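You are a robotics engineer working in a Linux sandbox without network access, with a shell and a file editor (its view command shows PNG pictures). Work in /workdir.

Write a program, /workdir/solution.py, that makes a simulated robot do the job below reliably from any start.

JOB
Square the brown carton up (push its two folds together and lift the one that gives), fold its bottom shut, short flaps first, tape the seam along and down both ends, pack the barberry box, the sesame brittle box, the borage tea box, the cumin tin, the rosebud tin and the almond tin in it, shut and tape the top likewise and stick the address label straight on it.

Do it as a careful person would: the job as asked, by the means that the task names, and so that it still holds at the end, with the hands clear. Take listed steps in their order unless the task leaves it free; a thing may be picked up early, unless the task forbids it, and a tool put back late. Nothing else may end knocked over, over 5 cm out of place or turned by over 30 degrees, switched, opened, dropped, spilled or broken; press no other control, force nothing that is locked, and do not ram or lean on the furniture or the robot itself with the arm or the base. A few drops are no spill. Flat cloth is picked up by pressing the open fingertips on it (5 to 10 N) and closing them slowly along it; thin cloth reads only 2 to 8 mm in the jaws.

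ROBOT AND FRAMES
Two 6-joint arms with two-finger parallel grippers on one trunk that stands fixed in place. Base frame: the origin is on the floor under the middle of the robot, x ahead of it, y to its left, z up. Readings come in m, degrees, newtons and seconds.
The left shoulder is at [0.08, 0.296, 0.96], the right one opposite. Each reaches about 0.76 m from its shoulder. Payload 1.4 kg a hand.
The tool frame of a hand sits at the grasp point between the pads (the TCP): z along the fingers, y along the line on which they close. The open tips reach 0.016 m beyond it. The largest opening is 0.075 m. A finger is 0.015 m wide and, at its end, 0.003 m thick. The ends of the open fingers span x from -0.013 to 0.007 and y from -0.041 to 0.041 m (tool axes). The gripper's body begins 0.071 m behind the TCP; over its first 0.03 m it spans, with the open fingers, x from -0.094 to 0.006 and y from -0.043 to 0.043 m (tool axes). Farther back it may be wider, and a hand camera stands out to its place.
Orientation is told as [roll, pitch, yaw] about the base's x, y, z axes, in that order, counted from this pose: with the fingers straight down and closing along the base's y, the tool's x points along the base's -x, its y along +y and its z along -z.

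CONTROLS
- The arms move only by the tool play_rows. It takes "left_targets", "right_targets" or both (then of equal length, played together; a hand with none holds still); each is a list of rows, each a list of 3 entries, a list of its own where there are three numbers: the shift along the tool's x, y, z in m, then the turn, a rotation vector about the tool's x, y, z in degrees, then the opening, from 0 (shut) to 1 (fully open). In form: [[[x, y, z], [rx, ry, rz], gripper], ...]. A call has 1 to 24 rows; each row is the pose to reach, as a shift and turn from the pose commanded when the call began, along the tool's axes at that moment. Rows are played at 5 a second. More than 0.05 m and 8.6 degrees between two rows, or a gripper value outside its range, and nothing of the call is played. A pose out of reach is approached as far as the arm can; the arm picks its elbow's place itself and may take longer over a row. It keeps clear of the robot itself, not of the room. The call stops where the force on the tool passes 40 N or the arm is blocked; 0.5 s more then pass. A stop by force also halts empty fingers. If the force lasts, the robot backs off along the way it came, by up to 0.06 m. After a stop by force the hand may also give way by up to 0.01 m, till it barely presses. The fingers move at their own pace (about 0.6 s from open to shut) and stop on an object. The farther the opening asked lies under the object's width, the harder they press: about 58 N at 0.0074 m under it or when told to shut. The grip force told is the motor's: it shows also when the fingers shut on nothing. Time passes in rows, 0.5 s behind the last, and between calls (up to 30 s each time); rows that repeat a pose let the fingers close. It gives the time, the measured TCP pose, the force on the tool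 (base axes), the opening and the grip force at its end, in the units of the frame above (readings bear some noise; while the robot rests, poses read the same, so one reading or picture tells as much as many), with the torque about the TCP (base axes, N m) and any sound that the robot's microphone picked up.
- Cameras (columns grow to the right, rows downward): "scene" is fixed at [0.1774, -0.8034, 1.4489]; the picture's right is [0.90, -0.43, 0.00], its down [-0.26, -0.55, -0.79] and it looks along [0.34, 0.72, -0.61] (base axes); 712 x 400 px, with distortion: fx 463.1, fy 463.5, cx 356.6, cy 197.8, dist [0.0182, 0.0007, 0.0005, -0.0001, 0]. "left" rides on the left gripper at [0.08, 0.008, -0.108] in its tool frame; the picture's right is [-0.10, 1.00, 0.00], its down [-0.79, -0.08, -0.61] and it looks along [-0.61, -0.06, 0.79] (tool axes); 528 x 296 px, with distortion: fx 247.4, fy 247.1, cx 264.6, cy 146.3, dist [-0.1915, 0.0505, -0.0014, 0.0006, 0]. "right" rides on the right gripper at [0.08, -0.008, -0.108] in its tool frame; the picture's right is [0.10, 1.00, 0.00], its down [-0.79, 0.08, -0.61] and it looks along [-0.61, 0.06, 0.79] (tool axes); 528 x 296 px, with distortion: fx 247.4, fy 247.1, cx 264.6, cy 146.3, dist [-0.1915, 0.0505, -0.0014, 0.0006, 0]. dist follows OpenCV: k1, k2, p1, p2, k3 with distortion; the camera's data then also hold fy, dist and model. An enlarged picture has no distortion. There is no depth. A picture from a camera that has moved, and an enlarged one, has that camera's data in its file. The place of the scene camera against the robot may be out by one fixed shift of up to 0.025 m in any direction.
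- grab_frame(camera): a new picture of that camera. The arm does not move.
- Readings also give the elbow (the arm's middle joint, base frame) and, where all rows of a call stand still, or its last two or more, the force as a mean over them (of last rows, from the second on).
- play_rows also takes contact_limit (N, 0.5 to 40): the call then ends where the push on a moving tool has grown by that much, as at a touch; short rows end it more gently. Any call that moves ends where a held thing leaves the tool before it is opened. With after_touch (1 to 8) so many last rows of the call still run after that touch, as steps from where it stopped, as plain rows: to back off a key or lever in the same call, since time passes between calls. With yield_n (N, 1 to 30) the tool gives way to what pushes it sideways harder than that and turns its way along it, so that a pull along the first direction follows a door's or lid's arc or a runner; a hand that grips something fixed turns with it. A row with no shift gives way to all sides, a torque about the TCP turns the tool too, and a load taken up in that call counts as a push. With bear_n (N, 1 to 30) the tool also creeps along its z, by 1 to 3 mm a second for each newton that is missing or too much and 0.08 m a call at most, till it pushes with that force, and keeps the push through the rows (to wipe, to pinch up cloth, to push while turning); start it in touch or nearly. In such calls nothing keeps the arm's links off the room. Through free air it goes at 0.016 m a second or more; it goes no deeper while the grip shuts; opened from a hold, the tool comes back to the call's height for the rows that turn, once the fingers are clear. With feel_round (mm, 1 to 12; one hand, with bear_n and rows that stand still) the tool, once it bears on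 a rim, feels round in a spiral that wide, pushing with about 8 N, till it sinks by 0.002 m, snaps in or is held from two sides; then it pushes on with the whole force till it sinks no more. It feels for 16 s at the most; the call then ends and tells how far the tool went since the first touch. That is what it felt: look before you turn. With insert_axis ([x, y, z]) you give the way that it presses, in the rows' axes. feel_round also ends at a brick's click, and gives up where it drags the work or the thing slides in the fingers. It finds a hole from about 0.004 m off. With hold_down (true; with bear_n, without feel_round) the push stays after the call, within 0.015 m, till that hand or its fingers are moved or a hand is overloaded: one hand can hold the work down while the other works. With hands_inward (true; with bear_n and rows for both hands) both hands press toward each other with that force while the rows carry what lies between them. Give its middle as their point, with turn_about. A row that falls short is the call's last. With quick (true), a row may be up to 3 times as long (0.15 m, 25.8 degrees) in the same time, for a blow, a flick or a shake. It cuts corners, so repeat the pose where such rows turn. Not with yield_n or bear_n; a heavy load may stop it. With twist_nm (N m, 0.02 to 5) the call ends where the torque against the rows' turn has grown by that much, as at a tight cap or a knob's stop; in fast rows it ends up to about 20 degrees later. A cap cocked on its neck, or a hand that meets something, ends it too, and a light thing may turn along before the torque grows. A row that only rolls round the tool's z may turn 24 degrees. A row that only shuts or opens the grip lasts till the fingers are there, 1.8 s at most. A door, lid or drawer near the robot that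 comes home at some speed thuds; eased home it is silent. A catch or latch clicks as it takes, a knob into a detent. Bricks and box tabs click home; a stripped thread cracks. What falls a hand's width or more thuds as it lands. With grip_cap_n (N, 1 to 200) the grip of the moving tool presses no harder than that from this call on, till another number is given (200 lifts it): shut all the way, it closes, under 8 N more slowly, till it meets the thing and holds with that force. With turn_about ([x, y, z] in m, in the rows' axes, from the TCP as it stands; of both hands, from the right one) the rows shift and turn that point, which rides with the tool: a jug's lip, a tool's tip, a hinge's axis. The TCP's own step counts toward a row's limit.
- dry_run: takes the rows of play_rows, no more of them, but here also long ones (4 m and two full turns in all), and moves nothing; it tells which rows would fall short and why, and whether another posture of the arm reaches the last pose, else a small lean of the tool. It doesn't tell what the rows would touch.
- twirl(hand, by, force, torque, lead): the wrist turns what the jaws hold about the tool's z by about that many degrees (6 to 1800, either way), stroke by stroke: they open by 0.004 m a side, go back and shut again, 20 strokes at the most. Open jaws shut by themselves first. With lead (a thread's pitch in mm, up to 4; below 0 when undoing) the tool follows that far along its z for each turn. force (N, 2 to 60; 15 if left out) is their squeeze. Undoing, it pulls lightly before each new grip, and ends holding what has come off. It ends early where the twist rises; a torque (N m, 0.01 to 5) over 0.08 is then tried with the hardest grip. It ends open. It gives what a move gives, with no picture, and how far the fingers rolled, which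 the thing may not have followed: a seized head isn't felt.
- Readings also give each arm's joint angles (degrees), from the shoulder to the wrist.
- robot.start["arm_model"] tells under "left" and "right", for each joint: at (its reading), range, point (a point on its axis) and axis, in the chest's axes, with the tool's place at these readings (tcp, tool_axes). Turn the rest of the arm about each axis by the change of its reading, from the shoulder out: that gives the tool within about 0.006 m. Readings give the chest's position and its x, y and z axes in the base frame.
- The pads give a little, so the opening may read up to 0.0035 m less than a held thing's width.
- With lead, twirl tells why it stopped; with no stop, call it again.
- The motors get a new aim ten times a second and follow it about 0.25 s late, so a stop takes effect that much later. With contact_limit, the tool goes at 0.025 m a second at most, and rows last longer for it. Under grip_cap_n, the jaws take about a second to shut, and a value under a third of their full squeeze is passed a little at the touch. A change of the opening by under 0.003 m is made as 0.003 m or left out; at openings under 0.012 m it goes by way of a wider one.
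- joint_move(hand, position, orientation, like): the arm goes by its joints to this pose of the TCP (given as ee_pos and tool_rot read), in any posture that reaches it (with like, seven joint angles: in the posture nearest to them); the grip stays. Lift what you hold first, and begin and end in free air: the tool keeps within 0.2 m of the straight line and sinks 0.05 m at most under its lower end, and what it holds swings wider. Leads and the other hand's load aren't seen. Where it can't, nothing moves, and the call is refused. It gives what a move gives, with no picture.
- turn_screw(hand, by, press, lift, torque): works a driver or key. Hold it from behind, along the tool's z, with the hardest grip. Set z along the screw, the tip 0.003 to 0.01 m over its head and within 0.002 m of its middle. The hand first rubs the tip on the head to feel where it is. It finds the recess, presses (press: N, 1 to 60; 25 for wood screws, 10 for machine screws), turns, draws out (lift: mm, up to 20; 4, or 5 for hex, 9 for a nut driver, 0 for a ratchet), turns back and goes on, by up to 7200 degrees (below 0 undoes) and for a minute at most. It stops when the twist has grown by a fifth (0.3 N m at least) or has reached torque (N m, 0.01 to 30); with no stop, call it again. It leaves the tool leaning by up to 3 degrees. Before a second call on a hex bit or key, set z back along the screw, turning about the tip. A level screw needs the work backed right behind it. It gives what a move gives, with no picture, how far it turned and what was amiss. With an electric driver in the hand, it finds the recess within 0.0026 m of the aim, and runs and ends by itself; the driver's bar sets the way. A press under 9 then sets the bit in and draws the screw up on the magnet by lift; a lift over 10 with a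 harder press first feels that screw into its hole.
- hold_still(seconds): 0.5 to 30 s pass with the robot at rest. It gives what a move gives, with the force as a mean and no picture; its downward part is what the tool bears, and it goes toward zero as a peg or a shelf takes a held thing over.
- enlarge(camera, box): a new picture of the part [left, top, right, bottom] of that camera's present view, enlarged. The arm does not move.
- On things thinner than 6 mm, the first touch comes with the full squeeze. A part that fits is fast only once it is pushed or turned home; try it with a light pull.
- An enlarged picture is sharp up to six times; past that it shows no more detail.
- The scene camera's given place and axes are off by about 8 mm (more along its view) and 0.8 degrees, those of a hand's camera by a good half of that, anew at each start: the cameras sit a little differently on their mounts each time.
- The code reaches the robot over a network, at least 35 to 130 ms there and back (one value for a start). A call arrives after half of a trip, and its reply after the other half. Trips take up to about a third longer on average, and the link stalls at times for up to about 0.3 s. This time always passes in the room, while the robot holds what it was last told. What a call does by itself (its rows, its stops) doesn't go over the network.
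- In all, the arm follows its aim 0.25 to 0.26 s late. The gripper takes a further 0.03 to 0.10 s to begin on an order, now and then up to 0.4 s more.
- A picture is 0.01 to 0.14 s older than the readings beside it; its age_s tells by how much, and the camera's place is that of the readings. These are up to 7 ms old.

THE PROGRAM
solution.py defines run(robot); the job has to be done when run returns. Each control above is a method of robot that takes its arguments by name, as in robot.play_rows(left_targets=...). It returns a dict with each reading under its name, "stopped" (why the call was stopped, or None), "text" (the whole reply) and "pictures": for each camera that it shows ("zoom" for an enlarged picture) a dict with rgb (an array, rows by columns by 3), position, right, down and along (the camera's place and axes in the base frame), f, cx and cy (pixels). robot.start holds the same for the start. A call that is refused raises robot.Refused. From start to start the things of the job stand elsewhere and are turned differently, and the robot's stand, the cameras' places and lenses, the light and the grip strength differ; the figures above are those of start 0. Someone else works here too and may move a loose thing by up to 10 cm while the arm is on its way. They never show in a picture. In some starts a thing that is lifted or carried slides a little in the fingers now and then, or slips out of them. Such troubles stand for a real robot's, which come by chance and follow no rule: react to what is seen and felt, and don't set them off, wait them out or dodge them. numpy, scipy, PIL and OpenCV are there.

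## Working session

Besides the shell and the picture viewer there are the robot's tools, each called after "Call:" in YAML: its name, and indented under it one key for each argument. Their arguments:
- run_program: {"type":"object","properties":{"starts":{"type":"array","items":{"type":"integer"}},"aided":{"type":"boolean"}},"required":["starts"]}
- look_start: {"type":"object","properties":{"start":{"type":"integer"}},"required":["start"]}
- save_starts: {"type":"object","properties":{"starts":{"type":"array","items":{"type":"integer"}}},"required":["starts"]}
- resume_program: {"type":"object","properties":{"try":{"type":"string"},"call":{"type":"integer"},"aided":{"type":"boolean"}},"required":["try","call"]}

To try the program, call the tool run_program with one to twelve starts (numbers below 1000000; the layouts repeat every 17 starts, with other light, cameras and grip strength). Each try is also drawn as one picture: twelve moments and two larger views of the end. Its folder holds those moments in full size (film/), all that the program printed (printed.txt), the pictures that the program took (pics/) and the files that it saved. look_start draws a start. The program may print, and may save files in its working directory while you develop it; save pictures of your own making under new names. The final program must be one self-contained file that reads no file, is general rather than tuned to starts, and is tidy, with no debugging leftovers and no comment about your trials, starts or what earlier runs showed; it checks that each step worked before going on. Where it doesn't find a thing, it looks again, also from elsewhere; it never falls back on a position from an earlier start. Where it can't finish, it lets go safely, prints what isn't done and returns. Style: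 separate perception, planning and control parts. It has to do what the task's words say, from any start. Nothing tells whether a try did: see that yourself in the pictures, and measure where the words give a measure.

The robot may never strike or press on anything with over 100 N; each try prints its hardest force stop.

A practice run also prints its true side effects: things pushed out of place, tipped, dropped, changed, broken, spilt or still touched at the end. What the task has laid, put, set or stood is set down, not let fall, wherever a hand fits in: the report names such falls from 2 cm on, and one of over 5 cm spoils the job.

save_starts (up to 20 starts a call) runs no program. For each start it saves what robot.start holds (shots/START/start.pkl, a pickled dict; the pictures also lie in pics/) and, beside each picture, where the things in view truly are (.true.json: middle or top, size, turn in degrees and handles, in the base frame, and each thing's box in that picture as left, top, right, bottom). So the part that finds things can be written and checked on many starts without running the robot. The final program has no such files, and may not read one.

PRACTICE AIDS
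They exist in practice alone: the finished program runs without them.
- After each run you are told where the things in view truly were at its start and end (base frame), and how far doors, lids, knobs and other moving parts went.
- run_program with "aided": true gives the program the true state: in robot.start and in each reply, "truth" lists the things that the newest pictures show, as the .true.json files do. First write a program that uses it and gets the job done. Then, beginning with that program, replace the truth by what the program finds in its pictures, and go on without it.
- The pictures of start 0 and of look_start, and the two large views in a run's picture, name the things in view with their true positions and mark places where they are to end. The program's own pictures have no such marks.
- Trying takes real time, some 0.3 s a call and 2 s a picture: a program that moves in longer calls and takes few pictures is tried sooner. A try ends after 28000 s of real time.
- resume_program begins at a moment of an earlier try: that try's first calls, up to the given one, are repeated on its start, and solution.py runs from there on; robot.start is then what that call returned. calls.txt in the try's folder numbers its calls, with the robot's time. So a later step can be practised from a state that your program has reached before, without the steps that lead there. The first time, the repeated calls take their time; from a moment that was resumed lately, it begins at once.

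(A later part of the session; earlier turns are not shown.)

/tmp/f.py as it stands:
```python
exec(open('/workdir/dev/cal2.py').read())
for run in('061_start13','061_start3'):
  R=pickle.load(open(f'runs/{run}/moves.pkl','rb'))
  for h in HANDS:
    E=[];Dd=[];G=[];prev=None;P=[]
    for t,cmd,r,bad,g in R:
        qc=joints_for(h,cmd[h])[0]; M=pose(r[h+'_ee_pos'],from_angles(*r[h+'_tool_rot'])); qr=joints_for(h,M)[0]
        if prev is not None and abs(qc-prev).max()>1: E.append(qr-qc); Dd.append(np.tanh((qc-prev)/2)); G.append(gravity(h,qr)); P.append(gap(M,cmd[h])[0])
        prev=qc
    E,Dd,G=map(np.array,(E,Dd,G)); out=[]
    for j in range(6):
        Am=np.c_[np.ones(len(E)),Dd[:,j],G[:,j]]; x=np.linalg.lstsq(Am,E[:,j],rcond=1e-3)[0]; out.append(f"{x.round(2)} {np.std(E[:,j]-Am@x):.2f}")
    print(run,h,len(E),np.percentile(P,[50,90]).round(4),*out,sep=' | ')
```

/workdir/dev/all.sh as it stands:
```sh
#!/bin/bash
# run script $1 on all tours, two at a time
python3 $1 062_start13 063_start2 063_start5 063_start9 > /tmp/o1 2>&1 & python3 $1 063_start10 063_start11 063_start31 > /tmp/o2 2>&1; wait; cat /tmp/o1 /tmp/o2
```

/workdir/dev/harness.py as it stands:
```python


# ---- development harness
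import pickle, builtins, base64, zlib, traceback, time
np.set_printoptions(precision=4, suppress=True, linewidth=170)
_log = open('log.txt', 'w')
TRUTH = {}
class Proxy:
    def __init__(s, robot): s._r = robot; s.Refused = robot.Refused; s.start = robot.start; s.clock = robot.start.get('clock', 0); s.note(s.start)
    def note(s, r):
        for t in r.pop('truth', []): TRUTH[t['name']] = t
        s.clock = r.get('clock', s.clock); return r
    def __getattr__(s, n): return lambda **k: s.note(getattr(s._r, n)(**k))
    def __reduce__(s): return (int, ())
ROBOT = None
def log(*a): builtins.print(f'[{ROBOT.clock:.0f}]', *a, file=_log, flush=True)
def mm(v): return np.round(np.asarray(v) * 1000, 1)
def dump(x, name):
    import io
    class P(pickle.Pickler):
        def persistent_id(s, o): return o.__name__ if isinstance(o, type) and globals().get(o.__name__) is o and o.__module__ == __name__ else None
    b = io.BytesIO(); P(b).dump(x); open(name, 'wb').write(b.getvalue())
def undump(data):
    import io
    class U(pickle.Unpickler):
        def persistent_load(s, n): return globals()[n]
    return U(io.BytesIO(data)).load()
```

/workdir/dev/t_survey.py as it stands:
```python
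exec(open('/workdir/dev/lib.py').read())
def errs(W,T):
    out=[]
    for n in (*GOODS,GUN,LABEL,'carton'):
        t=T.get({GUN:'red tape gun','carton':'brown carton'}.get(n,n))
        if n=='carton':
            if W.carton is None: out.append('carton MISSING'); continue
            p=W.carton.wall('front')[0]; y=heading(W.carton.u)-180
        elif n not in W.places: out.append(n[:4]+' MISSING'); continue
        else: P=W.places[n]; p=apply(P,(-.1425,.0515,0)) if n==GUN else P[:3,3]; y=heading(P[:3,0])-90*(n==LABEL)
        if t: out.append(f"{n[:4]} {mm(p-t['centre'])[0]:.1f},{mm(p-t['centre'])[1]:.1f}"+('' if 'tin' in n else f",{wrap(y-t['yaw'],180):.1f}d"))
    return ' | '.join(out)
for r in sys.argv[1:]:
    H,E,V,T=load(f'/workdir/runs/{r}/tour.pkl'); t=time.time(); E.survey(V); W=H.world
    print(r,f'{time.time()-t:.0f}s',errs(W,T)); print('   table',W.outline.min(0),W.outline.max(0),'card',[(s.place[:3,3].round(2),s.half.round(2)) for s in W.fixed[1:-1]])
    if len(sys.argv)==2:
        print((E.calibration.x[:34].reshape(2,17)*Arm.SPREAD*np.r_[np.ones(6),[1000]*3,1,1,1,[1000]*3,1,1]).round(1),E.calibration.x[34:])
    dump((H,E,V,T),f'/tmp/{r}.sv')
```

```bash
cd /workdir; sed -n 60,279p dev/ctl0.py
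```

```text
        e=T[:3,3]-s.meas(h)[:3,3]
        return s.move(**{h:shifted(s.cmd[h],e)},say='fix')
    def setgrip(s,h,g,**kw): return s.play({h:[s.cmd[h]]},{h:g},'grip',**kw)
    def look(s,cam='scene',box=None):
        r=s.robot.enlarge(camera=cam,box=box) if box is not None else s.robot.grab_frame(camera=cam)
        s.note(r); return r
    def zoom(s,pt,half=0.2,cam='scene'):
        p=s.scene if hasattr(s,'scene') else s.look('scene')['pictures']['scene']; s.scene=p
        d=np.array(pt)-p['position']; z=d@p['along']; u=p['cx']+p['f']*(d@p['right'])/z; v=p['cy']+p['f']*(d@p['down'])/z; w=p['f']*half/z
        return s.look('scene',[int(max(0,u-w*1.5)),int(max(0,v-w*.84)),int(min(711,u+w*1.5)),int(min(399,v+w*.84))])
    def state(s,say='',hands=()):
        T=s.truth; c=T.get('brown carton')
        nm=lambda n:''.join(w[0] for w in n[13:].replace(' flap','').split())
        print(f"[{s.last['clock']}]",say,c and (c['centre'],c['yaw'],c['tilt']),' '.join(f"{nm(n)}={t['now']:.0f}" for n,t in sorted(T.items()) if 'now' in t and abs(t['now'])>0.6 and nm(n) not in('bw','lw')),*[f"{h[0]}{s.meas(h)[:3,3]} F{s.force(h)}" for h in hands])
def tip(p,R,back=0.016): return pose(np.array(p)-R[:,2]*back,R)

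import builtins
_log=open('log.txt','w')
def print(*a,**k): builtins.print(*a,file=_log,flush=True,**k)
def zoomat(A,cam,pt,w):
    p=A.look(cam)['pictures'][cam]
    d=np.array(pt)-p['position']; z=d@p['along']; x=d@p['right']/z; y=d@p['down']/z; s=1+p['dist'][0]*(x*x+y*y)+p['dist'][1]*(x*x+y*y)**2
    u=p['cx']+p['f']*x*s; v=p['cy']+p['f']*y*s
    H,W=p['rgb'].shape[:2]; u=min(max(u,w),W-w-1); v=min(max(v,w*.56),H-w*.56-1)
    return A.look(cam,[int(u-w),int(v-w*.56),int(u+w),int(v+w*.56)])
def cframe(A):
    T=A.truth; g=lambda n:T.get('brown carton '+n)
    u=unit(np.array((g('front bottom flap') or {}).get('axis',[0,0,0]))-np.array((g('back bottom flap') or {}).get('axis',[0,0,0]))*0+1e-9)
    v=-unit(np.array((g('right wall') or g('left wall') or g('back wall'))['axis']))
    u=unit(u-v*(u@v))
    return pose(T['brown carton']['centre'],np.column_stack([u,v,np.cross(v,u)*1.0]))
def clamp(hand,c,u,lam,p,cam=-1,out=0.0):
    s=1 if hand=='left' else -1
    v=np.cross(u,Z); n=-Z*cosd(p)+v*sind(p)
    z=-s*u*sind(lam)+n*cosd(lam)
    return pose(c+s*u*(0.11+out)-z*0.016,tool_axes(z,-s*u*cam))
SG={'left':1,'right':-1}
def lean(hand,u,lam,p=0):
    v=np.cross(u,Z); n=-Z*cosd(p)+v*sind(p)
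    return tool_axes(-SG[hand]*u*sind(lam)+n*cosd(lam),-v*cosd(p)-Z*sind(p))
def flapgrip(hand,u,e,beta):
    v=np.cross(u,Z); s=-SG[hand]
    return tool_axes((v*cosd(e)-Z*sind(e))*cosd(beta)+s*u*sind(beta),-s*u)
def side(hand,u,lam,cam=1): return clamp(hand,vec(0,0,0),u,lam,0,cam)[:3,:3]
def centre(A):
    T=A.truth; return (np.array(T['brown carton']['centre'])+T['brown carton back wall']['centre'])/2
def twist(h,hinge,u,a,beta,r=0.055):
    s=SG[h]*u; v=np.cross(u,Z); d=Z*cosd(a)-s*sind(a)
    return pose(hinge+d*r,tool_axes(-d*cosd(beta)+v*sind(beta),-v))
def gunframe(t):
    R=turn(Z,t['yaw']); c=np.array(t['centre']); c[2]=0.77
    return pose(c-R@vec(-0.1425,0.0515,0),R)
def gungrip(flip,tau=0,gx=-0.185,gz=-0.002):
    return pose((gx,0.037,gz),tool_axes(-Z*cosd(tau)+X*sind(tau),X if flip else -X))
def gundown(P,H,psi):
    t=level(H); gx=-Z*cosd(psi)-t*sind(psi); gy=-t*cosd(psi)+Z*sind(psi)
    return pose(P,np.column_stack([gx,gy,np.cross(gx,gy)]))
def jcmd(h,T,loads):
    q=joints_for(h,T)[0]; w=np.zeros(6)
    for f,p in loads: w+=np.r_[f,np.cross(p-T[:3,3],f)]
    return arm_frames(h,q+np.degrees(jacobian(h,q).T@w/JOINT_STIFFNESS))[1]
GW=4.4; GC=vec(-0.125,0.045,0)
def guncmd(G,F,push=vec(0,0,0)): return jcmd('right',G@F,[(Z*GW,apply(G,GC)),(push,G[:3,3])])
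def gunstate(A,F,say='',H=None):
    G=A.meas('right')@inverse(F); t=level(H) if H is not None else X
    print(f"[{A.last['clock']}] {say} roller{G[:3,3]} psi{math.degrees(math.atan2(-G[:3,0]@t,-G[2,0])):.1f} side{math.degrees(math.asin(G[2,2])):.1f} F{A.force('right')} M{A.last['right_wrist_torque']}",*[l for l in A.last['text'].split('\n') if not l.startswith(('left_','right_','chest','clock','left joints','right joints'))])
def tube(A,look=True):
    if look: A.look('scene')
    T=A.truth; c=T['brown carton']; u=level(c['yaw']+180); v=np.cross(u,Z); th=(T.get('brown carton right wall') or T.get('brown carton left wall') or {'now':88})['now']
    w=-u*cosd(th)+v*sind(th); p=np.array(c['centre'])+w*0.075; p[2]=0.915
    return p,u,w,th
def tilted(u,lam,beta,cam=None):
    """fingers down; hand leans toward +u by lam, toward -v (robot) by beta"""
    v=np.cross(u,Z); z=unit(-Z-u*math.tan(math.radians(lam))+v*math.tan(math.radians(beta)))
    return tool_axes(z,-v if cam is None else cam)
def pinch(h,c,u,w,beta=32):
    return pose(c+SG[h]*u*0.108+Z*0.058,tool_axes(-Z*cosd(beta)+w*sind(beta),-w))
def shortpush(h,c,u,a,r=0.06,dv=-0.015,beta=20):
    s=SG[h]*u; v=np.cross(u,Z); n=s*cosd(a)+Z*sind(a); lam=np.interp(a,[0,60,120],[20,20,8])
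    return tip(c+s*0.108+v*dv+(Z*cosd(a)-s*sind(a))*r+n*0.005,tilted(u,SG[h]*lam,beta)),-n
def relax(h,T,m=12):
    sd=level(joints_for(h,T)[0][0]+90)
    for a in range(0,60,3):
        R=turned_about(T,T[:3,3],sd,-a)
        if joints_for(h,R)[1]>=m: return R
    return T
def foldpose(h,c,u,a,lam,beta,g,r=0.052,dv=0.0):
    """outer fingertip on the outer face of the short flap; lam>0 leans outward"""
    s=SG[h]*u; v=np.cross(u,Z); n=s*cosd(a)+Z*sind(a)
    R=turn(np.cross(Z,s),lam)@tool_axes(-Z*cosd(beta)+v*sind(beta),-v); y=R[:,1]*np.sign(R[:,1]@s)
    p=c+s*0.108+v*dv+(Z*cosd(a)-s*sind(a))*r+n*0.002
    return pose(p-R[:,2]*0.016-y*max(g*0.0375,0.002),R),p,-n
def foldrow(h,c,u,a,g,dv=0.0,F=None):
    lam=np.interp(a,[0,12,30,70,130],[0,-5,8,14,8]); beta=np.interp(a,[20,80],[32,21])
    T,p,n=foldpose(h,c,u,a,lam,beta,g,dv=dv); F=np.interp(a,[0,14,90],[0,4.5,7]) if F is None else F
    return loaded(h,T,n*F,p),n*F,T
def backpinch(c,u,du=0.065,lam=36):
    return pose(c+u*du+np.cross(u,Z)*0.075+Z*0.068,tool_axes(-Z*cosd(lam)-u*sind(lam),u))
def longrow(h,c,u,b,F,r=0.058,lam=28,beta=32,du=0.0):
    s=SG[h]*np.cross(u,Z); n=s*cosd(b)+Z*sind(b)
    R=turn(np.cross(Z,s),lam)@tool_axes(-Z*cosd(beta)-u*sind(beta),u)
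    p=c+Z*0.004+s*0.075+u*du+(Z*cosd(b)-s*sind(b))*r+n*0.004
    return loaded(h,tip(p,R),-n*F)
def spanrow(c,u,b,F,du=0.075,r=0.055,beta=30):
    R=tool_axes(-Z*cosd(beta)-u*sind(beta),u); half=0.075-r*sind(b)+0.002*cosd(b)
    return loaded('left',tip(c+u*du+Z*(0.004+r*cosd(b)+0.005),R),-Z*F),min(1,half/0.0375)
def longfold(h,sgn,c,u,b,lam,g,du=0.088,beta=42,r=0.054):
    """hand on the long flap at side sgn (+1 back); lean beta toward its own end; outer fingertip on the outer face"""
    s=sgn*np.cross(u,Z); e=SG[h]*u; n=s*cosd(b)+Z*sind(b)
    R=turn(np.cross(Z,s),lam)@tool_axes(-Z*cosd(beta)-e*sind(beta),e); y=R[:,1]*np.sign(R[:,1]@s)
    p=c+Z*0.004+s*0.075+e*du+(Z*cosd(b)-s*sind(b))*r+n*0.002
    return pose(p-R[:,2]*0.016-y*max(g*0.0375,0.002),R),p,-n
def spanshort(c,u,depth,dv=-0.025,beta=22,lam=0,sgn=-1):
    v=np.cross(u,Z); R=turn(np.cross(Z,u),lam)@tool_axes(-Z*cosd(beta)-sgn*v*sind(beta),sgn*v)
    return tip(c-sgn*v*dv-Z*depth,R)
def frontpush(c,u,b,du,lam,beta,cam,r=0.058):
    s=-np.cross(u,Z); n=s*cosd(b)+Z*sind(b)
    R=turn(np.cross(Z,s),lam)@tool_axes(-Z*cosd(beta)-u*sind(beta),level(heading(u)+cam))
    p=c+Z*0.004+s*0.075+u*du+(Z*cosd(b)-s*sind(b))*r+n*0.004
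    return tip(p,R),p,-n
def rollpinch(sgn,c,u,b,beta=72,du=0.092,r=0.052,extra=0):
    s=sgn*np.cross(u,Z); d=Z*cosd(b)-s*sind(b); e=Z*cosd(b+extra)-s*sind(b+extra)
    return pose(c+Z*0.004+s*0.073+u*du+d*r,tool_axes(-e*cosd(beta)-u*sind(beta),-e))
def presspose(c,u,du,dv,h,lam,beta,cam):
    """fingers down, closing across the seam; hand leans to +u by beta, to the front by lam"""
    R=turn(np.cross(Z,-np.cross(u,Z)),lam)@tool_axes(-Z*cosd(beta)-u*sind(beta),u*cam)
    return tip(c+u*du+np.cross(u,Z)*dv+Z*(0.006+h),R)
def heard(A): return ' '.join(l for l in A.last['text'].split('\n') if l.startswith('heard'))
class Roll:
    def __init__(s,A,c,u,F): s.A=A; s.c=c; s.u=u; s.v=np.cross(u,Z); s.F=F; s.d=np.zeros(3)
    def where(s):
        G=s.A.meas('right')@inverse(s.F); e=G[:3,3]-s.c
        return vec(e@s.u,e@s.v,e[2]),math.degrees(math.atan2(-G[:3,0]@s.u,-G[2,0]))
    def go(s,du,z,psi,a=None,Fn=0,Ft=0,gain=0.6,left=None,step=0.005):
        """a: direction of the push, 0 = along +u, 90 = down, 180 = -u"""
        A=s.A; P=s.c+s.u*du+Z*z; n=0*Z if a is None else s.u*cosd(a)-Z*sind(a); t=np.cross(n,s.v)*-1
        s.d-=n*(s.d@n)
        kw={} if left is None else {'left':left}
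        A.move(right=guncmd(gundown(P+s.d,heading(s.u),psi),s.F,n*Fn+t*Ft),step=step,ang=3,**kw)
        w,ps=s.where(); e=P-(s.c+s.u*w[0]+s.v*w[1]+Z*w[2]); e-=n*(e@n); s.d+=gain*e
        f=A.force('right')
        print(f"[{A.last['clock']}] {du*1000:.0f},{z*1000:.0f} a{a} -> {np.round(w*1000,1)} psi{ps:.0f} F{f@s.u:.1f},{f@s.v:.1f},{f[2]:.1f} d{s.d@s.u*1000:.0f},{s.d[2]*1000:.0f}",heard(A))
CU,CZ,RU,RZ,ARC=0.104,-0.002,0.018,0.020,0.03
def prof(s):
    """s=0 start corner begin; returns du,z,a"""
    if s<=0: return -CU-RU,CZ+s,0
    if s<=ARC: a=90*s/ARC; return -CU-RU*cosd(a),CZ+RZ*sind(a),a
    if s<=ARC+2*CU: return s-ARC-CU,CZ+RZ,90
    du,z,a=prof(2*ARC+2*CU-s); return -du,z,180-a
def progress(du,z):
    if du>0: return 2*ARC+2*CU-progress(-du,z)
    if du>-CU and z>CZ-0.01: return ARC+du+CU
    if z<CZ: return z-CZ
    return ARC*math.degrees(math.atan2((z-CZ)/RZ,(-CU-du)/RU))/90
def follow(R,end,psi,Fn,Ft=3.0,left=None,n=40):
    A=R.A; lat=0
    for k in range(n):
        w,ps=R.where(); s=progress(w[0],w[2])
        if s>end-0.002: return Ft
        corner=min(abs(s-ARC/2),abs(s-1.5*ARC-2*CU))<ARC/2+0.012
        ds=0.005 if corner else 0.012
        du,z,a=prof(s+ds); a=prof(s+ds/2)[2]
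        nn=R.u*cosd(a)-Z*sind(a); t=-np.cross(nn,R.v); lat-=0.4*w[1]; f=nn*Fn(a)+t*Ft
        kw={} if left is None else {'left':left(f)}
        A.move(right=guncmd(gundown(R.c+R.u*du+Z*z+R.v*lat,heading(R.u),psi(s+ds)),R.F,f),step=0.01,ang=4,**kw)
        if A.last['stopped']: raise Stop()
        w,ps=R.where(); s2=progress(w[0],w[2]); g=A.force('right')
        print(f"s{s2*1000:.0f} a{a:.0f} Ft{Ft:.1f} {np.round(w*1000)} psi{ps:.0f} F{g@R.u:.0f},{g[2]:.0f}",heard(A))
        Ft=float(np.clip(Ft+np.clip((s+ds-s2)/ds,-2,1)*0.8,-2,9))
    raise Stop()
def anchor(c,u,du,dv,lam,hd,cam):
    d=level(heading(u)+hd)
    return tip(c+u*du+np.cross(u,Z)*dv+Z*0.006,tool_axes(-Z*cosd(lam)-d*sind(lam),level(heading(u)+cam)))
def sideclamp(h,c,H,p,lam=35,out=0.0): return clamp(h,c,level(H),lam,p,-1,out-0.033)
def rollpath(c0,H0,c1,H1,zl,p0=58,p1=-32,n=10,lam=55,off=vec(0,0,0)):
    """rows of (centre,H,p) for one quarter turn"""
    out=[(c0+Z*(zl-c0[2])*k,H0,p0) for k in(0.5,1)]
    for k in np.linspace(0,1,n+1)[1:]:
        c=c0+(c1-c0)*k; c[2]=zl; out.append((c,H0+(H1-H0)*min(1,k*1.6),p0+(p1-p0)*k))
    out+=[(c1+Z*(zl-c1[2])*k,H1,p1) for k in(0.5,0.2,0)]
    return out
def quarter(A,c0,H0,c1,H1,height,F=8,g=0.6,p0=58,p1=-32,lam=55,grab=True,dl=0):
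    """clamp at c0, turn a quarter, set down at c1. height(angle)=least clamp height"""
    S=lambda h,c,H,p,out=0: sideclamp(h,c,H,p,lam,out)@(pose((0,0,.016))@pose(axes=turn(Y,dl*(h=='left')))@pose((0,0,-.016)))
    def L(c,H,p,F,w=0.5): return {h:loaded(h,S(h,c,H,p),-SG[h]*level(H)*F+Z*w) for h in HANDS}
    if grab:
        A.move(**{h:S(h,c0+Z*0.01,H0,p0,0.035) for h in HANDS},grips={h:g for h in HANDS},joint=True)
    A.move(**{h:S(h,c0,H0,p0,0.025) for h in HANDS})
    E={h:S(h,c0,H0,p0,0.025)[:3,3]-A.meas(h)[:3,3] for h in HANDS}; print('err',E)
    put=lambda D: {h:shifted(D[h],E[h]) for h in HANDS}
    A.move(**put(L(c0,H0,p0,0,0)),step=0.008); A.move(**put(L(c0,H0,p0,F,0)),step=0.008); A.look(); A.state('clamped',HANDS)
    R=[L(c0+Z*0.02,H0,p0,F)]
    for k in np.linspace(0,1,13)[1:]:
        c=c0+(c1-c0)*k; c[2]=height(90*k)+0.018; R.append(L(c,H0+(H1-H0)*min(1,k*1.6),p0+(p1-p0)*k,F))
    A.move(**{h:[put(r)[h] for r in R[:7]] for h in HANDS}); A.look(); A.state('half',HANDS)
    A.move(**{h:[put(r)[h] for r in R[7:]] for h in HANDS}); A.look(); A.state('turned',HANDS)
    A.move(**put(L(c1-Z*0.004,H1,p1,F,0)),step=0.008); A.look(); A.state('down',HANDS)
    A.move(**put({h:S(h,c1,H1,p1,0.03) for h in HANDS}),step=0.01); A.look(); A.state('free',HANDS)
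def angles_of(R): return [float(x) for x in Rotation.from_matrix(R@FINGERS_DOWN.T).as_euler('xyz',degrees=True)]
def jump(A,h,T):
    r=A.robot.joint_move(hand=h,position=[float(x) for x in T[:3,3]],orientation=angles_of(T[:3,:3])); A.last=r; A.cmd[h]=T
    print('jump',h,(T[:3,3]-A.meas(h)[:3,3]),round(gap(T,A.meas(h))[1],1),r['stopped'])
def tippath(c,H0,H1,th,dv=-0.04,hh=0.115,slide=0.165,lift=0.006,c1=None):
    k=th/90; u=level(H0+(H1-H0)*min(1,k*1.5)); v=np.cross(u,Z); r=(dv-0.075,hh); cc_=c if c1 is None else c+(c1-c)*k
    p=vec(cc_[0],cc_[1],0.74)+v*(0.075-slide*k*k+r[0]*cosd(th)+r[1]*sind(th))+Z*(-r[0]*sind(th)+r[1]*cosd(th)+lift*sind(2*th))
    return p,u
def endtip(h,p,u,pp,lam=35,out=0.0): return tip(p+SG[h]*u*(0.112+out),lean(h,u,lam,pp))
def walltip(h,p,H,pp,lam=35,out=0.0): return tip(p+SG[h]*level(H)*(0.077+out),lean(h,level(H),lam,pp))
def rollrows(p0,H0,p1,H1,r,pp0,pp1,n=12,lift=0.008):
    """r=(back,up) from the pivot edge to the clamp"""
    out=[]
    for k in np.linspace(0,1,n+1):
        th=90*k; p=p0+(p1-p0)*k; p[2]=0.74+r[0]*sind(th)+r[1]*cosd(th)+lift*sind(2*th)
        out.append((p,H0+(H1-H0)*min(1,k*1.5),pp0+(pp1-pp0)*k))
    return out
def labelframe(t): return pose(t['centre'],turn(Z,t['yaw']+90))
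def labelgrip(phi,el,cam,back=0.014):
    """label frame: x away from robot. phi=heading of fingers, el=dip"""
    z=level(phi)*cosd(el)-Z*sind(el); lat=-np.sign(phi)*np.interp(abs(phi),[15,50],[0,0.022])
    return tip(vec(-0.057+np.interp(abs(phi),[0,90],[0.02,0.014]),lat,0),tool_axes(z,level(phi+90*cam)))
```

```bash
cd /workdir; f=$(ls -d runs/011*)/solution.py; sed -n "/^def run(/,\$p" $f; echo ------; f=$(ls -d runs/012*)/solution.py; sed -n "/^def run(/,\$p" $f; echo -----;  f=$(ls -d runs/018*)/solution.py; sed -n "/^def flapgrip/,\$p" $f | head -40
```

```text
def run(robot):
    A=Arms(robot); C=vec(0.398,0.084,0.74); v=X; u=Y
    P=lambda a,b,z: C+u*a+v*b+Z*z
    RL=tool_axes(-Z*cosd(38)-u*sind(38),-v); RR=tool_axes(-Z*cosd(30)+u*sind(30),-v)
    zl,zr=-0.001,0.002
    for hl,hr in((0.004,0.007),):
        TL,TR=tip(P(0.118,0,zl+hl),RL),tip(P(-0.270,0,zr+hr),RR)
        A.move(left=TL,right=TR,step=0.005); A.fix('left',TL); A.fix('right',TR)
        A.move(left=shifted(A.cmd['left'],-u*0.014),right=shifted(A.cmd['right'],u*0.018),step=0.003)
        ML,MR=A.meas('left'),A.meas('right'); A.state(f'{hl} {hr}',HANDS)
        A.move(left=loaded('left',ML,-u*6),right=loaded('right',MR,u*6),step=0.005)
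        MR=shifted(MR,Z*0.018)
        for F in (6,10,14,18,22,26,30,33):
            A.move(left=loaded('left',ML,-u*F-Z*0.06*F),right=loaded('right',MR,u*F+Z*0.06*F),step=0.005)
            A.state(F,HANDS)
            if F==10: zoomat(A,'right',A.meas('right')[:3,3]+A.meas('right')[:3,2]*0.016,50); zoomat(A,'left',A.meas('left')[:3,3]+A.meas('left')[:3,2]*0.016,50); A.look('scene')
            if A.truth['brown carton right wall']['now']>6: break
        for a,F in((12,15),(20,10),(30,6),(45,4)):
            M=shifted(MR,Z*(0.15*sind(a)-0.005-0.018)+u*0.15*(1-cosd(a)))
            A.move(left=loaded('left',ML,-u*F-Z*0.06*F),right=loaded('right',M,u*F+Z*0.06*F),step=0.005)
            A.state(a,HANDS)
        A.zoom(P(-0.07,0,0.06))
------
def run(robot):
    A=Arms(robot); C=vec(0.397,0.088,0.74); v=X; u=Y
    P=lambda a,b,z: C+u*a+v*b+Z*z
    RR=tool_axes(-Z*cosd(30)+u*sind(30),-v)
    ML=A.meas('left'); M0=A.meas('right'); a0=42
    arc=lambda a: P(-0.11-0.15*cosd(a),0,0.15*sind(a))
    for aa in((48,54,60),(66,72,78),(84,90),(95,100),(103,106)):
        W=[]
        for a in aa:
            M=shifted(M0,arc(a)-arc(a0)); d=unit(P(0.11,0,0)-arc(a)); W.append(loaded('right',M,d*4))
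        A.move(left=loaded('left',ML,-u*3-Z),right=W,step=0.008)
        A.state(a,HANDS)
    A.zoom(P(0,0,0.08))
    A.move(left=ML,right=shifted(M,-u*0.03+Z*0.03),step=0.008); A.state('released')
    A.move(left=shifted(ML,Z*0.2+u*0.05),right=shifted(M,-u*0.12+Z*0.03)); A.state('released')
    A.zoom(P(0,0,0.08))
    A.last=robot.hold_still(seconds=10); A.note(A.last); A.state('10s')
    for n,t in A.truth.items():
        if 'now' in t: print(n,t['centre'],t['pivot'],t.get('handles'))
-----
def flapgrip(hand,u,e,beta):
    v=np.cross(u,Z); s=-SG[hand]
    return tool_axes((v*cosd(e)-Z*sind(e))*cosd(beta)+s*u*sind(beta),-s*u)
def run(robot):
    A=Arms(robot); A.look('scene'); A.state('start',HANDS)
    c0=np.array(A.truth['brown carton']['centre']); u=level(A.truth['brown carton']['yaw']+180); v=np.cross(u,Z); c0[2]=0.742
    th=A.truth['brown carton right wall']['now']; edge=c0-u*0.15*cosd(th)+Z*(0.15*sind(th)+0.004)-v*0.125
    G=lambda e:flapgrip('right',u,e,30)
    R=G(28); g=edge+v*0.035-Z*0.012
    A.move(right=pose(g-v*0.04+Z*0.08,R),joint=True,grips={'right':1.0})
    A.move(right=[pose(g-v*0.04+Z*0.012,R),pose(g-v*0.01,R),pose(g,R)],step=0.02); A.state('in',['right'])
    A.zoom(c0+Z*0.07,0.25)
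    A.move(right=[pose(g,R)]*2+[pose(g+Z*0.02,R)]*3,grips={'right':0.0},grip_cap_n=25); A.setgrip('right',0); A.state('grip',['right']); print(A.last['right_grip_width'],A.last['right_grip_force'])
    hinge=lambda p,e:pose(p,G(e))
    for p,e in((g+Z*0.08,60),(g+Z*0.13,85),(g+Z*0.135+v*0.05,92),(g+Z*0.135+v*0.1,92),(g+Z*0.12+v*0.14,90)):
        A.move(right=hinge(p,e),step=0.015,ang=5); A.state(e,['right'])
        if e in(85,90): A.zoom(c0+Z*0.12,0.25)
```

```bash
cd /workdir; for f in c1 c2 c3 t1; do echo "--- $f"; cat dev/$f.py; done; for r in 011 012 018 033 034; do echo "== $r"; cut -c1-190 runs/$r*/log.txt | grep -v -e " move" -e " fix" | head -16; done
```

```text
--- c1
def run(robot):
    A=Arms(robot); A.setgrip('right',1.0); A.move(right=shifted(turned_about(A.cmd['right'],A.cmd['right'][:3,3],Y,-15),Z*0.08))
    c,u,w,th=tube(A); A.state('free')
    pin=lambda h,c,u,w: shifted(pinch(h,c,u,w),Z*0.008-w*0.008)
    P={h:pin(h,c,u,w) for h in HANDS}
    A.move(**{h:relax(h,shifted(P[h],Z*0.08)) for h in HANDS},joint=True,grips={'left':0.6,'right':0.6})
    A.move(**{h:[relax(h,shifted(P[h],Z*0.04),6),P[h]] for h in HANDS},step=0.02); A.move(**P,grips={'left':0,'right':0},grip_cap_n=25); A.move(**P); A.state('pinched',HANDS)
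    c2=vec(0.42,0,0.915); u2=level(95)
    W={h:[] for h in HANDS}
    for k in np.linspace(0,1,9)[1:]:
        uu=level(heading(u)+(95-heading(u))*k); t=th+(90-th)*k; ww=-uu*cosd(t)+np.cross(uu,Z)*sind(t)
        for h in HANDS: W[h].append(pin(h,c+(c2-c)*k+Z*0.008*(k<1),uu,ww))
    A.move(**W,step=0.015)
    dv=0; v=np.cross(u2,Z)
    for k in range(3):
        th=tube(A)[3]; A.state('square',HANDS); dv+=(90-th)*0.0036
        if abs(90-th)<1: break
        A.move(**{h:shifted(W[h][-1],SG[h]*v*dv/2) for h in HANDS})
    h,o='left','right'; PR=A.cmd[o]
    for a,g in ((6,0),(12,0),(18,0.25),(30,0.55),(45,0.55),(60,0.55),(75,0.55),(90,0.55),(105,0.55),(120,0.55),(135,0.55)):
        C,f,T=foldrow(h,c2,u2,a,g,dv/2); f[2]=0
        A.move(left=C,right=loaded(o,PR,-f-Z*4),grips={h:g},step=0.008); A.state(a,HANDS[:1])
    A.zoom(c2,0.15)
    A.move(left=[foldrow(h,c2,u2,a,g,dv/2,0)[0] for a in(110,90,70,50,35)],step=0.015); A.state('up'); A.zoom(c2,0.15)
--- c2
def run(robot):
    A=Arms(robot); c,u,w,th=tube(A); A.state('start',HANDS)
    bp=lambda c,u: longfold('left',1,c,u,0,0,0,0.085,50,0.05)[0]
    B=bp(c,u)
    A.move(left=[shifted(A.cmd['left'],Z*0.06),relax('left',shifted(B,Z*0.06))],grips={'left':0.6}); A.move(left=[relax('left',shifted(B,Z*0.04),5),B],step=0.02); A.setgrip('left',0.0); A.move(left=B); A.state('anchored',HANDS); print(A.last['left_grip_width'])
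    c2=vec(0.42,0,0.915); u2=level(95); h,o='right','left'; dv=-0.005
    for aa in (((6,0),(12,0)),((18,0.25),),((30,0.55),(45,0.55),(60,0.55),(75,0.55),(90,0.55),(105,0.55),(120,0.55))):
        R=[foldrow(h,c2,u2,a,g,dv) for a,g in aa]; g=aa[0][1]
        A.move(right=[r[0] for r in R],left=[loaded(o,B,-r[1]*vec(1,1,0)-Z*4) for r in R],grips={h:g},step=0.008)
    A.state('over',HANDS[1:])
    A.move(right=[foldrow(h,c2,u2,a,g,dv,0)[0] for a in(110,90,70,50,35)],left=B,step=0.015); A.move(right=shifted(A.cmd[h],Z*0.07)); A.move(right=pose((0.33,-0.25,1.0),from_angles(0,-25,0)),joint=True,grips={h:1})
    c,u,w,th=tube(A); A.state('up')
    c3=vec(0.44,0,0.915); u3=level(150)
    A.move(left=[bp(c+(c3-c)*k+Z*0.002*(k<1),level(heading(u)+(150-heading(u))*k)) for k in np.linspace(0.1,1,10)],step=0.015)
    c,u,w,th=tube(A); A.state('turned'); print(c)
    S=spanshort(c,u,0.012,-0.022,25,0)
    A.move(right=shifted(S,-S[:3,2]*0.08+Z*0.04),joint=True); A.move(right=[shifted(S,-S[:3,2]*0.08),S],step=0.015); A.state('span',HANDS); A.look('right')
    h='left'
    for b,lam,g,F in ((10,-13,0,0),(20,-26,0,0),(36,-42,0,0),(45,-25,0.45,7),(60,-5,0.45,8),(75,5,0.45,9),(90,15,0,12)):
        T,p,n=longfold(h,1,c3,u3,b,lam,g,0.085,50,0.05)
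        A.move(left=loaded(h,T,n*F-Z*(8 if b<70 else 3),p),grips={h:g},step=0.008,ang=5); A.state(b,HANDS)
        if b==36: A.zoom(c,0.15)
    A.zoom(c,0.15)
    A.move(right=shifted(S,-S[:3,2]*0.1),step=0.015); A.state('out',HANDS)
--- c3
def tipof(T): return T[:3,3]+T[:3,2]*0.016
def run(robot):
    A=Arms(robot); c,u,w,th=tube(A); A.state('start',HANDS)
    c3=vec(0.44,0,0.915); u3=level(150); v=np.cross(u3,Z); S=A.cmd['right']
    A.setgrip('left',0.0,grip_cap_n=8)
    for b,lam,g,F in ((50,-40,0.11,9),(62,-36,0.23,11),(72,-28,0.36,12)):
        T,p,n=longfold('left',1,c3,u3,b,lam,g,0.085,50,0.05)
        A.move(left=loaded('left',T,-Z*F,p),step=0.008,ang=5); A.look(); A.state(b,HANDS[:1]); print(A.last['left_grip_width'],A.last['left_grip_force'],(tipof(A.meas('left'))-tipof(T))*1000)
    A.zoom(c,0.15)
    A.move(right=shifted(S,-S[:3,2]*0.11),step=0.015); c,u,w,th=tube(A); A.state('out')
    for b,lam,be,g,F in ((74,-22,48,0.55,12),(82,-5,42,0.55,14),(90,15,35,0.55,22),(90,18,35,0,24)):
        T,p,n=longfold('left',1,c3,u3,b,lam,g,0.085,be,0.05)
        A.move(left=loaded('left',T,-Z*F,p),grips={'left':g},step=0.008,ang=5); A.look(); A.state(b,HANDS[:1])
    L=T; c,u,w,th=tube(A); v=np.cross(u,Z)
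    fp=lambda b: frontpush(c,u,b,0.045,40,-22,0,0.06)
    T0=fp(0)[0]
    A.move(right=[relax('right',shifted(T0,Z*0.05-v*0.03)),shifted(T0,-v*0.02)],joint=True,grips={'right':0})
    F=0
    for b in (0,8,16,26,36,48,60,72,84,90):
        T,pp,nn=fp(b); F+=3 if b==8 else 1.5 if 8<b<30 else 0; f=nn*F
        A.move(right=loaded('right',T,f,pp),left=loaded('left',L,-Z*24-f*vec(1,1,0)*0.7,p),step=0.008); A.look()
        e=tipof(T)-tipof(A.meas('right')); lag=e@nn; A.state(f"{b} F{F:.1f} lag{lag*1000:.1f} slide{e@np.cross(u,nn)*1000:.1f}")
        if b: F=min(16,max(2,F+lag*350))
    A.zoom(c,0.15); TR=T; A.move(right=loaded('right',T,-Z*15,pp))
    for lam,g,F in((18,0.6,14),(0,0.6,22)):
        T,p,n=longfold('left',1,c3,u3,90,lam,g,0.085,35,0.05)
        A.move(left=loaded('left',T,n*F,p if lam else None),grips={'left':g},step=0.008,ang=5); A.look(); A.state(lam,HANDS)
    A.move(right=shifted(TR,-TR[:3,2]*0.1),step=0.015); A.look(); A.state('out',HANDS); A.zoom(c,0.15)
--- t1
def rollrows(p0,H0,p1,H1,r,pp0,pp1,xa=0.37):
    out=[]; apex=math.degrees(math.atan2(r[0],r[1])); pa=vec(xa,p1[1],0)
    for k in np.linspace(0,1,9):
        th=min((pp0-pp1)*k,apex); p=p0+(pa-p0)*k; p[2]=0.74+r[0]*sind(th)+r[1]*cosd(th)+0.014*(k>0)
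        out.append((p,H0+(H1-H0)*min(1,k*1.5),pp0+(pp1-pp0)*k))
    top=p
    for k in(0.25,0.5,0.75,1): out.append((top+(vec(p1[0],p1[1],0.74+r[0])-top)*k,H1,pp1))
    return out
def quarter2(A,R,F=7):
    p,H,pp=R[0]
    A.move(**{h:walltip(h,p+Z*0.01,H,pp,35,0.03) for h in HANDS},grips={h:0 for h in HANDS},joint=True)
    A.look(); A.state('near'); A.move(**{h:walltip(h,p,H,pp,35,0.0) for h in HANDS},step=0.01); A.look(); A.state('touch')
    L=lambda h,p,H,pp,w=1.0: loaded(h,walltip(h,p,H,pp),-SG[h]*level(H)*F+Z*w)
    A.move(**{h:L(h,*R[0],0) for h in HANDS},step=0.008); A.look(); A.state('clamp',HANDS)
    for k in range(1,len(R),2):
        A.move(**{h:[L(h,*r) for r in R[k:k+2]] for h in HANDS},step=0.012,ang=4); A.look(); t=A.truth
        print(k+1,t['brown carton']['centre'],t['brown carton']['yaw'],(t.get('brown carton left wall') or t.get('brown carton right wall'))['axis'],*[f"{h[0]} e{np.round((A.meas(h)[:3,3]-walltip(h,*R[k+1])[:3,3])*1000)}" for h in HANDS])
    p,H,pp=R[-1]
    A.move(**{h:L(h,p-Z*0.004,H,pp,0) for h in HANDS}); A.move(**{h:walltip(h,p,H,pp,35,0.03) for h in HANDS},step=0.01); A.look(); A.state('free')
def run(robot):
    A=Arms(robot)
    c,u,w,th=tube(A); R=rollrows(c+u*0.02,heading(u)-90,vec(.41,0,0),90,(0.13,0.12),55,-17)
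    jump(A,'left',pose((0.3,0.25,0.98),from_angles(0,-30,0))); A.look(); A.state('jumped')
    A.move(**{h:walltip(h,R[0][0]+Z*0.09,R[0][1],55,35,0.06) for h in HANDS},grips={h:0 for h in HANDS},joint=True); A.look(); A.state('above')
    quarter2(A,R)
    quarter2(A,rollrows(vec(.396,0,0),90,vec(.41,0,0),90,(0.075,0.11),52,-20))
    A.move(**{h:shifted(A.cmd[h],Z*0.02+SG[h]*Y*0.08-X*0.05) for h in HANDS}); A.zoom(c,0.2)
    print({k:v for k,v in A.truth.items() if k in('brown carton','brown carton inside')})
== 011
[13.5] 0.004 0.007 ([0.398, 0.085, 0.742], -91.0, 0) rw=2 l[0.398  0.2035 0.7544] F[0.8 1.  0. ] r[ 0.3966 -0.1828  0.763 ] F[-0.8 -1.7  0.4]
[16.4] 6 ([0.396, 0.085, 0.746], -91.0, 2) rw=2 l[0.3974 0.2021 0.755 ] F[ 0.3  5.6 -0.9] r[ 0.3905 -0.1824  0.7791] F[-0.3 -5.  -1.1]
[17.8] 10 ([0.395, 0.085, 0.747], -91.0, 3) rw=2 l[0.3966 0.2011 0.7552] F[-0.9  8.9 -1.3] r[ 0.3907 -0.1812  0.7813] F[ 2.2 -8.7 -1.3]
[19.7] 14 ([0.395, 0.084, 0.742], -91.0, 0) rw=9 l[0.3969 0.1996 0.7552] F[-0.2 12.4 -1. ] r[ 0.3899 -0.18    0.7833] F[  2.3 -12.9  -0.7]
[20.9] 12 ([0.396, 0.084, 0.742], -91.0, 0) rw=12 l[0.3969 0.1995 0.7551] F[ 0.6 13.7  1.6] r[ 0.3897 -0.1784  0.7896] F[ -4.6 -15.3   0.2]
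[22.6] 20 ([0.397, 0.084, 0.744], -91.0, 1) rw=16 l[0.3977 0.201  0.7549] F[ 4.3  8.6 -2.8] r[ 0.3922 -0.1755  0.8078] F[ 0.4 -8.2 -2.2]
[24.0] 30 ([0.397, 0.085, 0.748], -91.0, 3) rw=20 l[0.3982 0.203  0.7546] F[ 0.4  5.3 -0.2] r[ 0.3921 -0.1698  0.8285] F[-0.5 -6.3 -0.8]
[26.0] 45 ([0.397, 0.088, 0.744], -91.0, 1) rw=40 l[0.3984 0.2063 0.7541] F[ 1.4  3.5 -2.1] r[ 0.3927 -0.1445  0.8584] F[ 3.7 -3.2 -0.2]
== 012
[28.4] 60 ([0.397, 0.081, 0.743], -91.0, 1) rw=71 l[0.3975 0.1999 0.7544] F[ 0.8  3.3 -2.2] r[ 0.394  -0.0916  0.8982] F[-4.1 -4.1  0.9]
[30.2] 78 ([0.395, 0.077, 0.751], -92.0, 2) rw=88 l[0.3969 0.1963 0.7561] F[ 0.5  2.2 -1.5] r[ 0.3916 -0.0448  0.9219] F[-2.5 -2.6  0.2]
[31.6] 90 ([0.395, 0.076, 0.757], -92.0, 4) rw=99 l[0.3964 0.1952 0.7565] F[ 1.2  3.1 -0.3] r[ 0.3911 -0.0135  0.9275] F[-5.7 -4.7 -0.5]
[33.1] 100 ([0.391, 0.056, 0.764], -93.0, 4) lt=1 rw=114 l[0.3964 0.1949 0.7567] F[-0.1  4.  -1.9] r[0.3914 0.0031 0.9215] F[-5.7 -6.3 -0.9]
[34.3] 106 ([0.392, 0.066, 0.742], -93.0, 0) fb=1 lt=1 rw=114 l[0.3956 0.1875 0.7605] F[ 0.5  1.5 -0.4] r[0.3902 0.0295 0.9187] F[-6.9 -3.2 -1.2]
[36.6] released ([0.392, 0.066, 0.742], -93.0, 0) fb=1 lt=1 rw=114
[38.4] released ([0.392, 0.066, 0.742], -93.0, 0) fb=1 lt=1 rw=53
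[49.2] 10s ([0.392, 0.066, 0.742], -93.0, 0) fb=1 lt=1 rw=53
brown carton left wall [0.395, 0.133, 0.805] [0.393, 0.086, 0.863] None
brown carton right wall [0.385, -0.09, 0.802] [0.387, -0.044, 0.744] None
brown carton left bottom flap [0.311, 0.137, 0.805] [0.349, 0.135, 0.805] [[0.28, 0.124, 0.824]]
brown carton left top flap [0.48, 0.128, 0.804] [0.442, 0.13, 0.805] [[0.51, 0.126, 0.804]]
brown carton back wall [0.388, -0.024, 0.865] [0.383, -0.134, 0.863] None
brown carton right top flap [0.47, -0.094, 0.802] [0.431, -0.092, 0.802] [[0.499, -0.096, 0.802]]
brown carton right bottom flap [0.3, -0.086, 0.802] [0.338, -0.088, 0.802] [[0.271, -0.07, 0.783]]
brown carton back bottom flap [0.299, -0.02, 0.865] [0.337, -0.021, 0.865] [[0.268, -0.054, 0.865]]
== 018
[68.7] start ([0.409, 0.065, 0.742], -90.0, 0) lt=1 rw=50 l[0.3021 0.3003 0.981 ] F[ 1.  -0.3  0.1] r[ 0.4436 -0.0081  0.9605] F[-4.1 -2.1 -1.9]
[72.7]  r [ 0.2796 -0.0305  0.8699] err[-39.4   0.5  20.7] 0.4d F[-0.3 -1.6  1.9] w0.075  right hand out of reach, approached as far as the arm can: row 4 (row 4: the arm would meet the robo
[72.7] in ([0.409, 0.065, 0.742], -90.0, 0) fb=1 lt=1 rw=50 r[ 0.2796 -0.0305  0.8699] F[-0.3 -1.6  1.9]
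[76.3] grip ([0.411, 0.065, 0.747], -90.0, 3) bb=-5 fb=1 lt=1 rw=50 r[ 0.319  -0.033   0.8679] F[-1.  -0.2 -0.7]
0.0143 3.3
[78.3] 60 ([0.366, 0.117, 0.825], -94.0, 43) bb=-10 fb=1 lt=1 rw=18 r[ 0.3264 -0.0289  0.9367] F[-2.  -2.4 -1.7]
[79.9] 85 ([0.277, 0.115, 0.863], -92.0, 76) bb=-4 fb=1 lt=1 rw=27 r[ 0.3246 -0.0269  0.9838] F[-4.  -3.3 -2.9]
[81.4] 92 ([0.282, 0.096, 0.869], -91.0, 86) bb=-2 fb=1 lt=1 rw=37 r[ 0.3715 -0.0296  0.9849] F[-3.6 -0.9 -2.3]
[82.8] 92 ([0.301, 0.072, 0.871], -91.0, 89) fb=1 lt=1 rw=49 r[ 0.4177 -0.0304  0.9843] F[-7.4 -3.5 -5.1]
[84.0] 90 ([0.328, 0.067, 0.869], -90.0, 91) bb=3 bt=1 fb=1 lt=1 rw=52 r[ 0.4534 -0.0283  0.976 ] F[-7.  -3.5 -1.4]
== 033
[86.3] free ([0.325, 0.065, 0.866], -90.0, 90) bt=1 fb=1 rw=52
[96.4] pinched ([0.325, 0.064, 0.867], -87.0, 90) bt=1 lb=1 rw=50 l[0.3772 0.1357 0.9788] F[0.3 1.2 0.1] r[ 0.3743 -0.088   0.979 ] F[-0.7 -1.7  0.7]
[98.6] square ([0.346, -0.004, 0.867], -81.0, 90) bt=1 rb=2 rw=85 l[0.3989 0.1127 0.9798] F[-3.1  2.9 -2.6] r[ 0.4194 -0.1146  0.9765] F[6.4 2.6 0.8]
[99.7] square ([0.346, -0.006, 0.867], -84.0, 90) bt=1 lb=1 rb=2 rw=88 l[0.406  0.1125 0.9797] F[-3.   2.5 -0.9] r[ 0.4117 -0.1175  0.9756] F[3.4 0.2 1.3]
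[100.6] square ([0.346, -0.006, 0.867], -86.0, 90) bt=1 lb=1 rb=2 rw=90 l[0.4083 0.1123 0.9795] F[-5.2  3.3 -1.2] r[ 0.4096 -0.1177  0.9759] F[ 2.3 -1.3 -1.1]
[101.9] 6 ([0.348, -0.006, 0.866], -86.0, 90) bt=1 lb=3 rb=2 rw=90 l[0.4103 0.107  0.9795] F[-1.8  3.8 -0.5]
[103.1] 12 ([0.348, -0.006, 0.866], -87.0, 90) bt=1 lb=7 rb=3 rw=91 l[0.4106 0.1022 0.9795] F[-2.9  5.6 -0.2]
[104.2] 18 ([0.347, -0.004, 0.866], -87.0, 90) bt=1 lb=17 rb=3 rw=91 l[0.4128 0.0882 0.978 ] F[1.9 1.2 4.4]
[105.5] 30 ([0.347, -0.004, 0.866], -87.0, 90) bt=1 lb=32 rb=3 rw=90 l[0.4146 0.0685 0.9742] F[1.7 1.6 4.7]
[106.5] 45 ([0.347, -0.004, 0.866], -87.0, 90) bt=1 lb=48 rb=3 rw=90 l[0.4149 0.0586 0.9659] F[-2.1  4.4  3.8]
[107.7] 60 ([0.347, -0.004, 0.866], -87.0, 90) bt=1 lb=65 rb=3 rw=90 l[0.4158 0.0513 0.9547] F[-2.1  3.2  2.9]
[108.9] 75 ([0.346, -0.004, 0.866], -87.0, 90) bt=1 lb=84 rb=2 rw=90 l[0.4162 0.0479 0.9394] F[-0.8  0.6  3.5]
[110.1] 90 ([0.346, -0.004, 0.866], -87.0, 90) bt=1 lb=102 rb=2 rw=90 l[0.4159 0.0472 0.9246] F[1.4 0.4 5.9]
[111.3] 105 ([0.346, -0.004, 0.866], -87.0, 90) bt=1 lb=119 rb=2 rw=90 l[0.4162 0.0522 0.9107] F[ 1.1 -0.5  5. ]
[112.5] 120 ([0.345, -0.004, 0.866], -87.0, 90) bt=1 lb=136 rb=1 rw=90 l[0.4157 0.0593 0.8986] F[ 5.4 -3.8  5.3]
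[113.7] 135 ([0.345, -0.004, 0.866], -86.0, 90) bt=1 lb=145 rb=1 rw=90 l[0.4156 0.066  0.8918] F[-2.4 -2.   4.7]
== 034
[117.1] start ([0.342, -0.006, 0.868], -84.0, 90) lb=90 rb=2 rw=87 l[0.4194 0.0602 0.9747] F[ 2.9 -2.3  0.8] r[ 0.4092 -0.123   0.975 ] F[-0.4  1.6  2.4]
[125.9] anchored ([0.339, -0.01, 0.868], -83.0, 90) bb=1 lb=90 rb=3 rw=87 l[0.4862 0.0701 0.9815] F[-1.1 -0.7 -0.3] r[ 0.4087 -0.1252  0.9752] F[0.6 1.  2.6]
0.0029
[130.3] 18 ([0.341, -0.006, 0.867], -84.0, 90) bb=1 lb=90 rb=21 rw=87 r[ 0.4053 -0.0924  0.9732] F[ 3.1 -0.4  3.7]
[133.6] 60 ([0.341, -0.006, 0.866], -85.0, 90) bb=1 lb=90 rb=56 rw=87 r[ 0.4045 -0.0605  0.9581] F[ 1.2 -3.6  5.7]
[137.2] 105 ([0.341, -0.006, 0.866], -84.0, 90) bb=1 lb=78 rb=113 rw=87 r[ 0.4079 -0.0554  0.9128] F[1.4 0.7 4.4]
[139.6] 135 ([0.34, -0.006, 0.866], -83.0, 90) bb=1 lb=78 rb=149 rt=1 rw=87 r[ 0.4094 -0.0737  0.8883] F[2.6 3.6 2.1]
[145.5] up ([0.34, -0.009, 0.867], -83.0, 90) lb=78 rb=106 rt=1 rw=87
[150.9] turned ([0.394, -0.067, 0.866], -29.0, 90) bb=-1 lb=78 lt=-1 rb=103 rt=1 rw=87
[ 0.4333 -0.0031  0.915 ]
[155.8] 0 ([0.394, -0.068, 0.866], -30.0, 90) bb=2 fb=2 lb=78 lt=-1 rb=78 rt=1 rw=88 l[0.4679 0.0783 0.9852] F[2.8 0.7 1. ] r[ 0.3831 -0.0749  0.9894] F[ 0.6  0.  -0.1]
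[157.5] 15 ([0.395, -0.068, 0.866], -31.0, 90) bb=12 fb=13 lb=78 lt=-1 rb=78 rt=1 rw=90 l[0.4605 0.0686 0.9838] F[-0.1  6.1 -0.7] r[ 0.3901 -0.0634  0.9881] F[-3.5 -5.3  1.9]
[158.7] 30 ([0.397, -0.067, 0.866], -31.0, 90) bb=13 bt=2 fb=14 lb=78 lt=-1 rb=78 rt=1 rw=90 l[0.462  0.068  0.9813] F[3.1 8.  4.7] r[ 0.3919 -0.0616  0.9843] F[-8.2 -9.2  4.6]
[160.1] 50 ([0.397, -0.067, 0.866], -31.0, 90) bb=13 bt=2 fb=13 ft=-1 lb=78 lt=-1 rb=78 rt=1 rw=90 l[0.4687 0.0655 0.9672] F[4.6 9.7 7.2] r[ 0.3902 -0.0686  0.9526] F[ -7.7 -13.    3.7]
[161.7] 70 ([0.396, -0.068, 0.866], -31.0, 90) bb=11 bt=2 fb=5 lb=78 lt=-1 rb=78 rt=1 rw=90 l[0.4731 0.0655 0.9472] F[5.1 9.6 7.5] r[ 0.384  -0.0729  0.9314] F[ -5.5 -10.1  12.6]
[163.5] 90 ([0.398, -0.065, 0.866], -31.0, 90) bb=10 bt=4 fb=4 lb=78 lt=-1 rb=78 rt=1 rw=90 l[0.4765 0.0707 0.9332] F[ 6.3  9.9 13.9] r[ 0.3859 -0.0709  0.9288] F[-8.5 -9.5 22.9]
```

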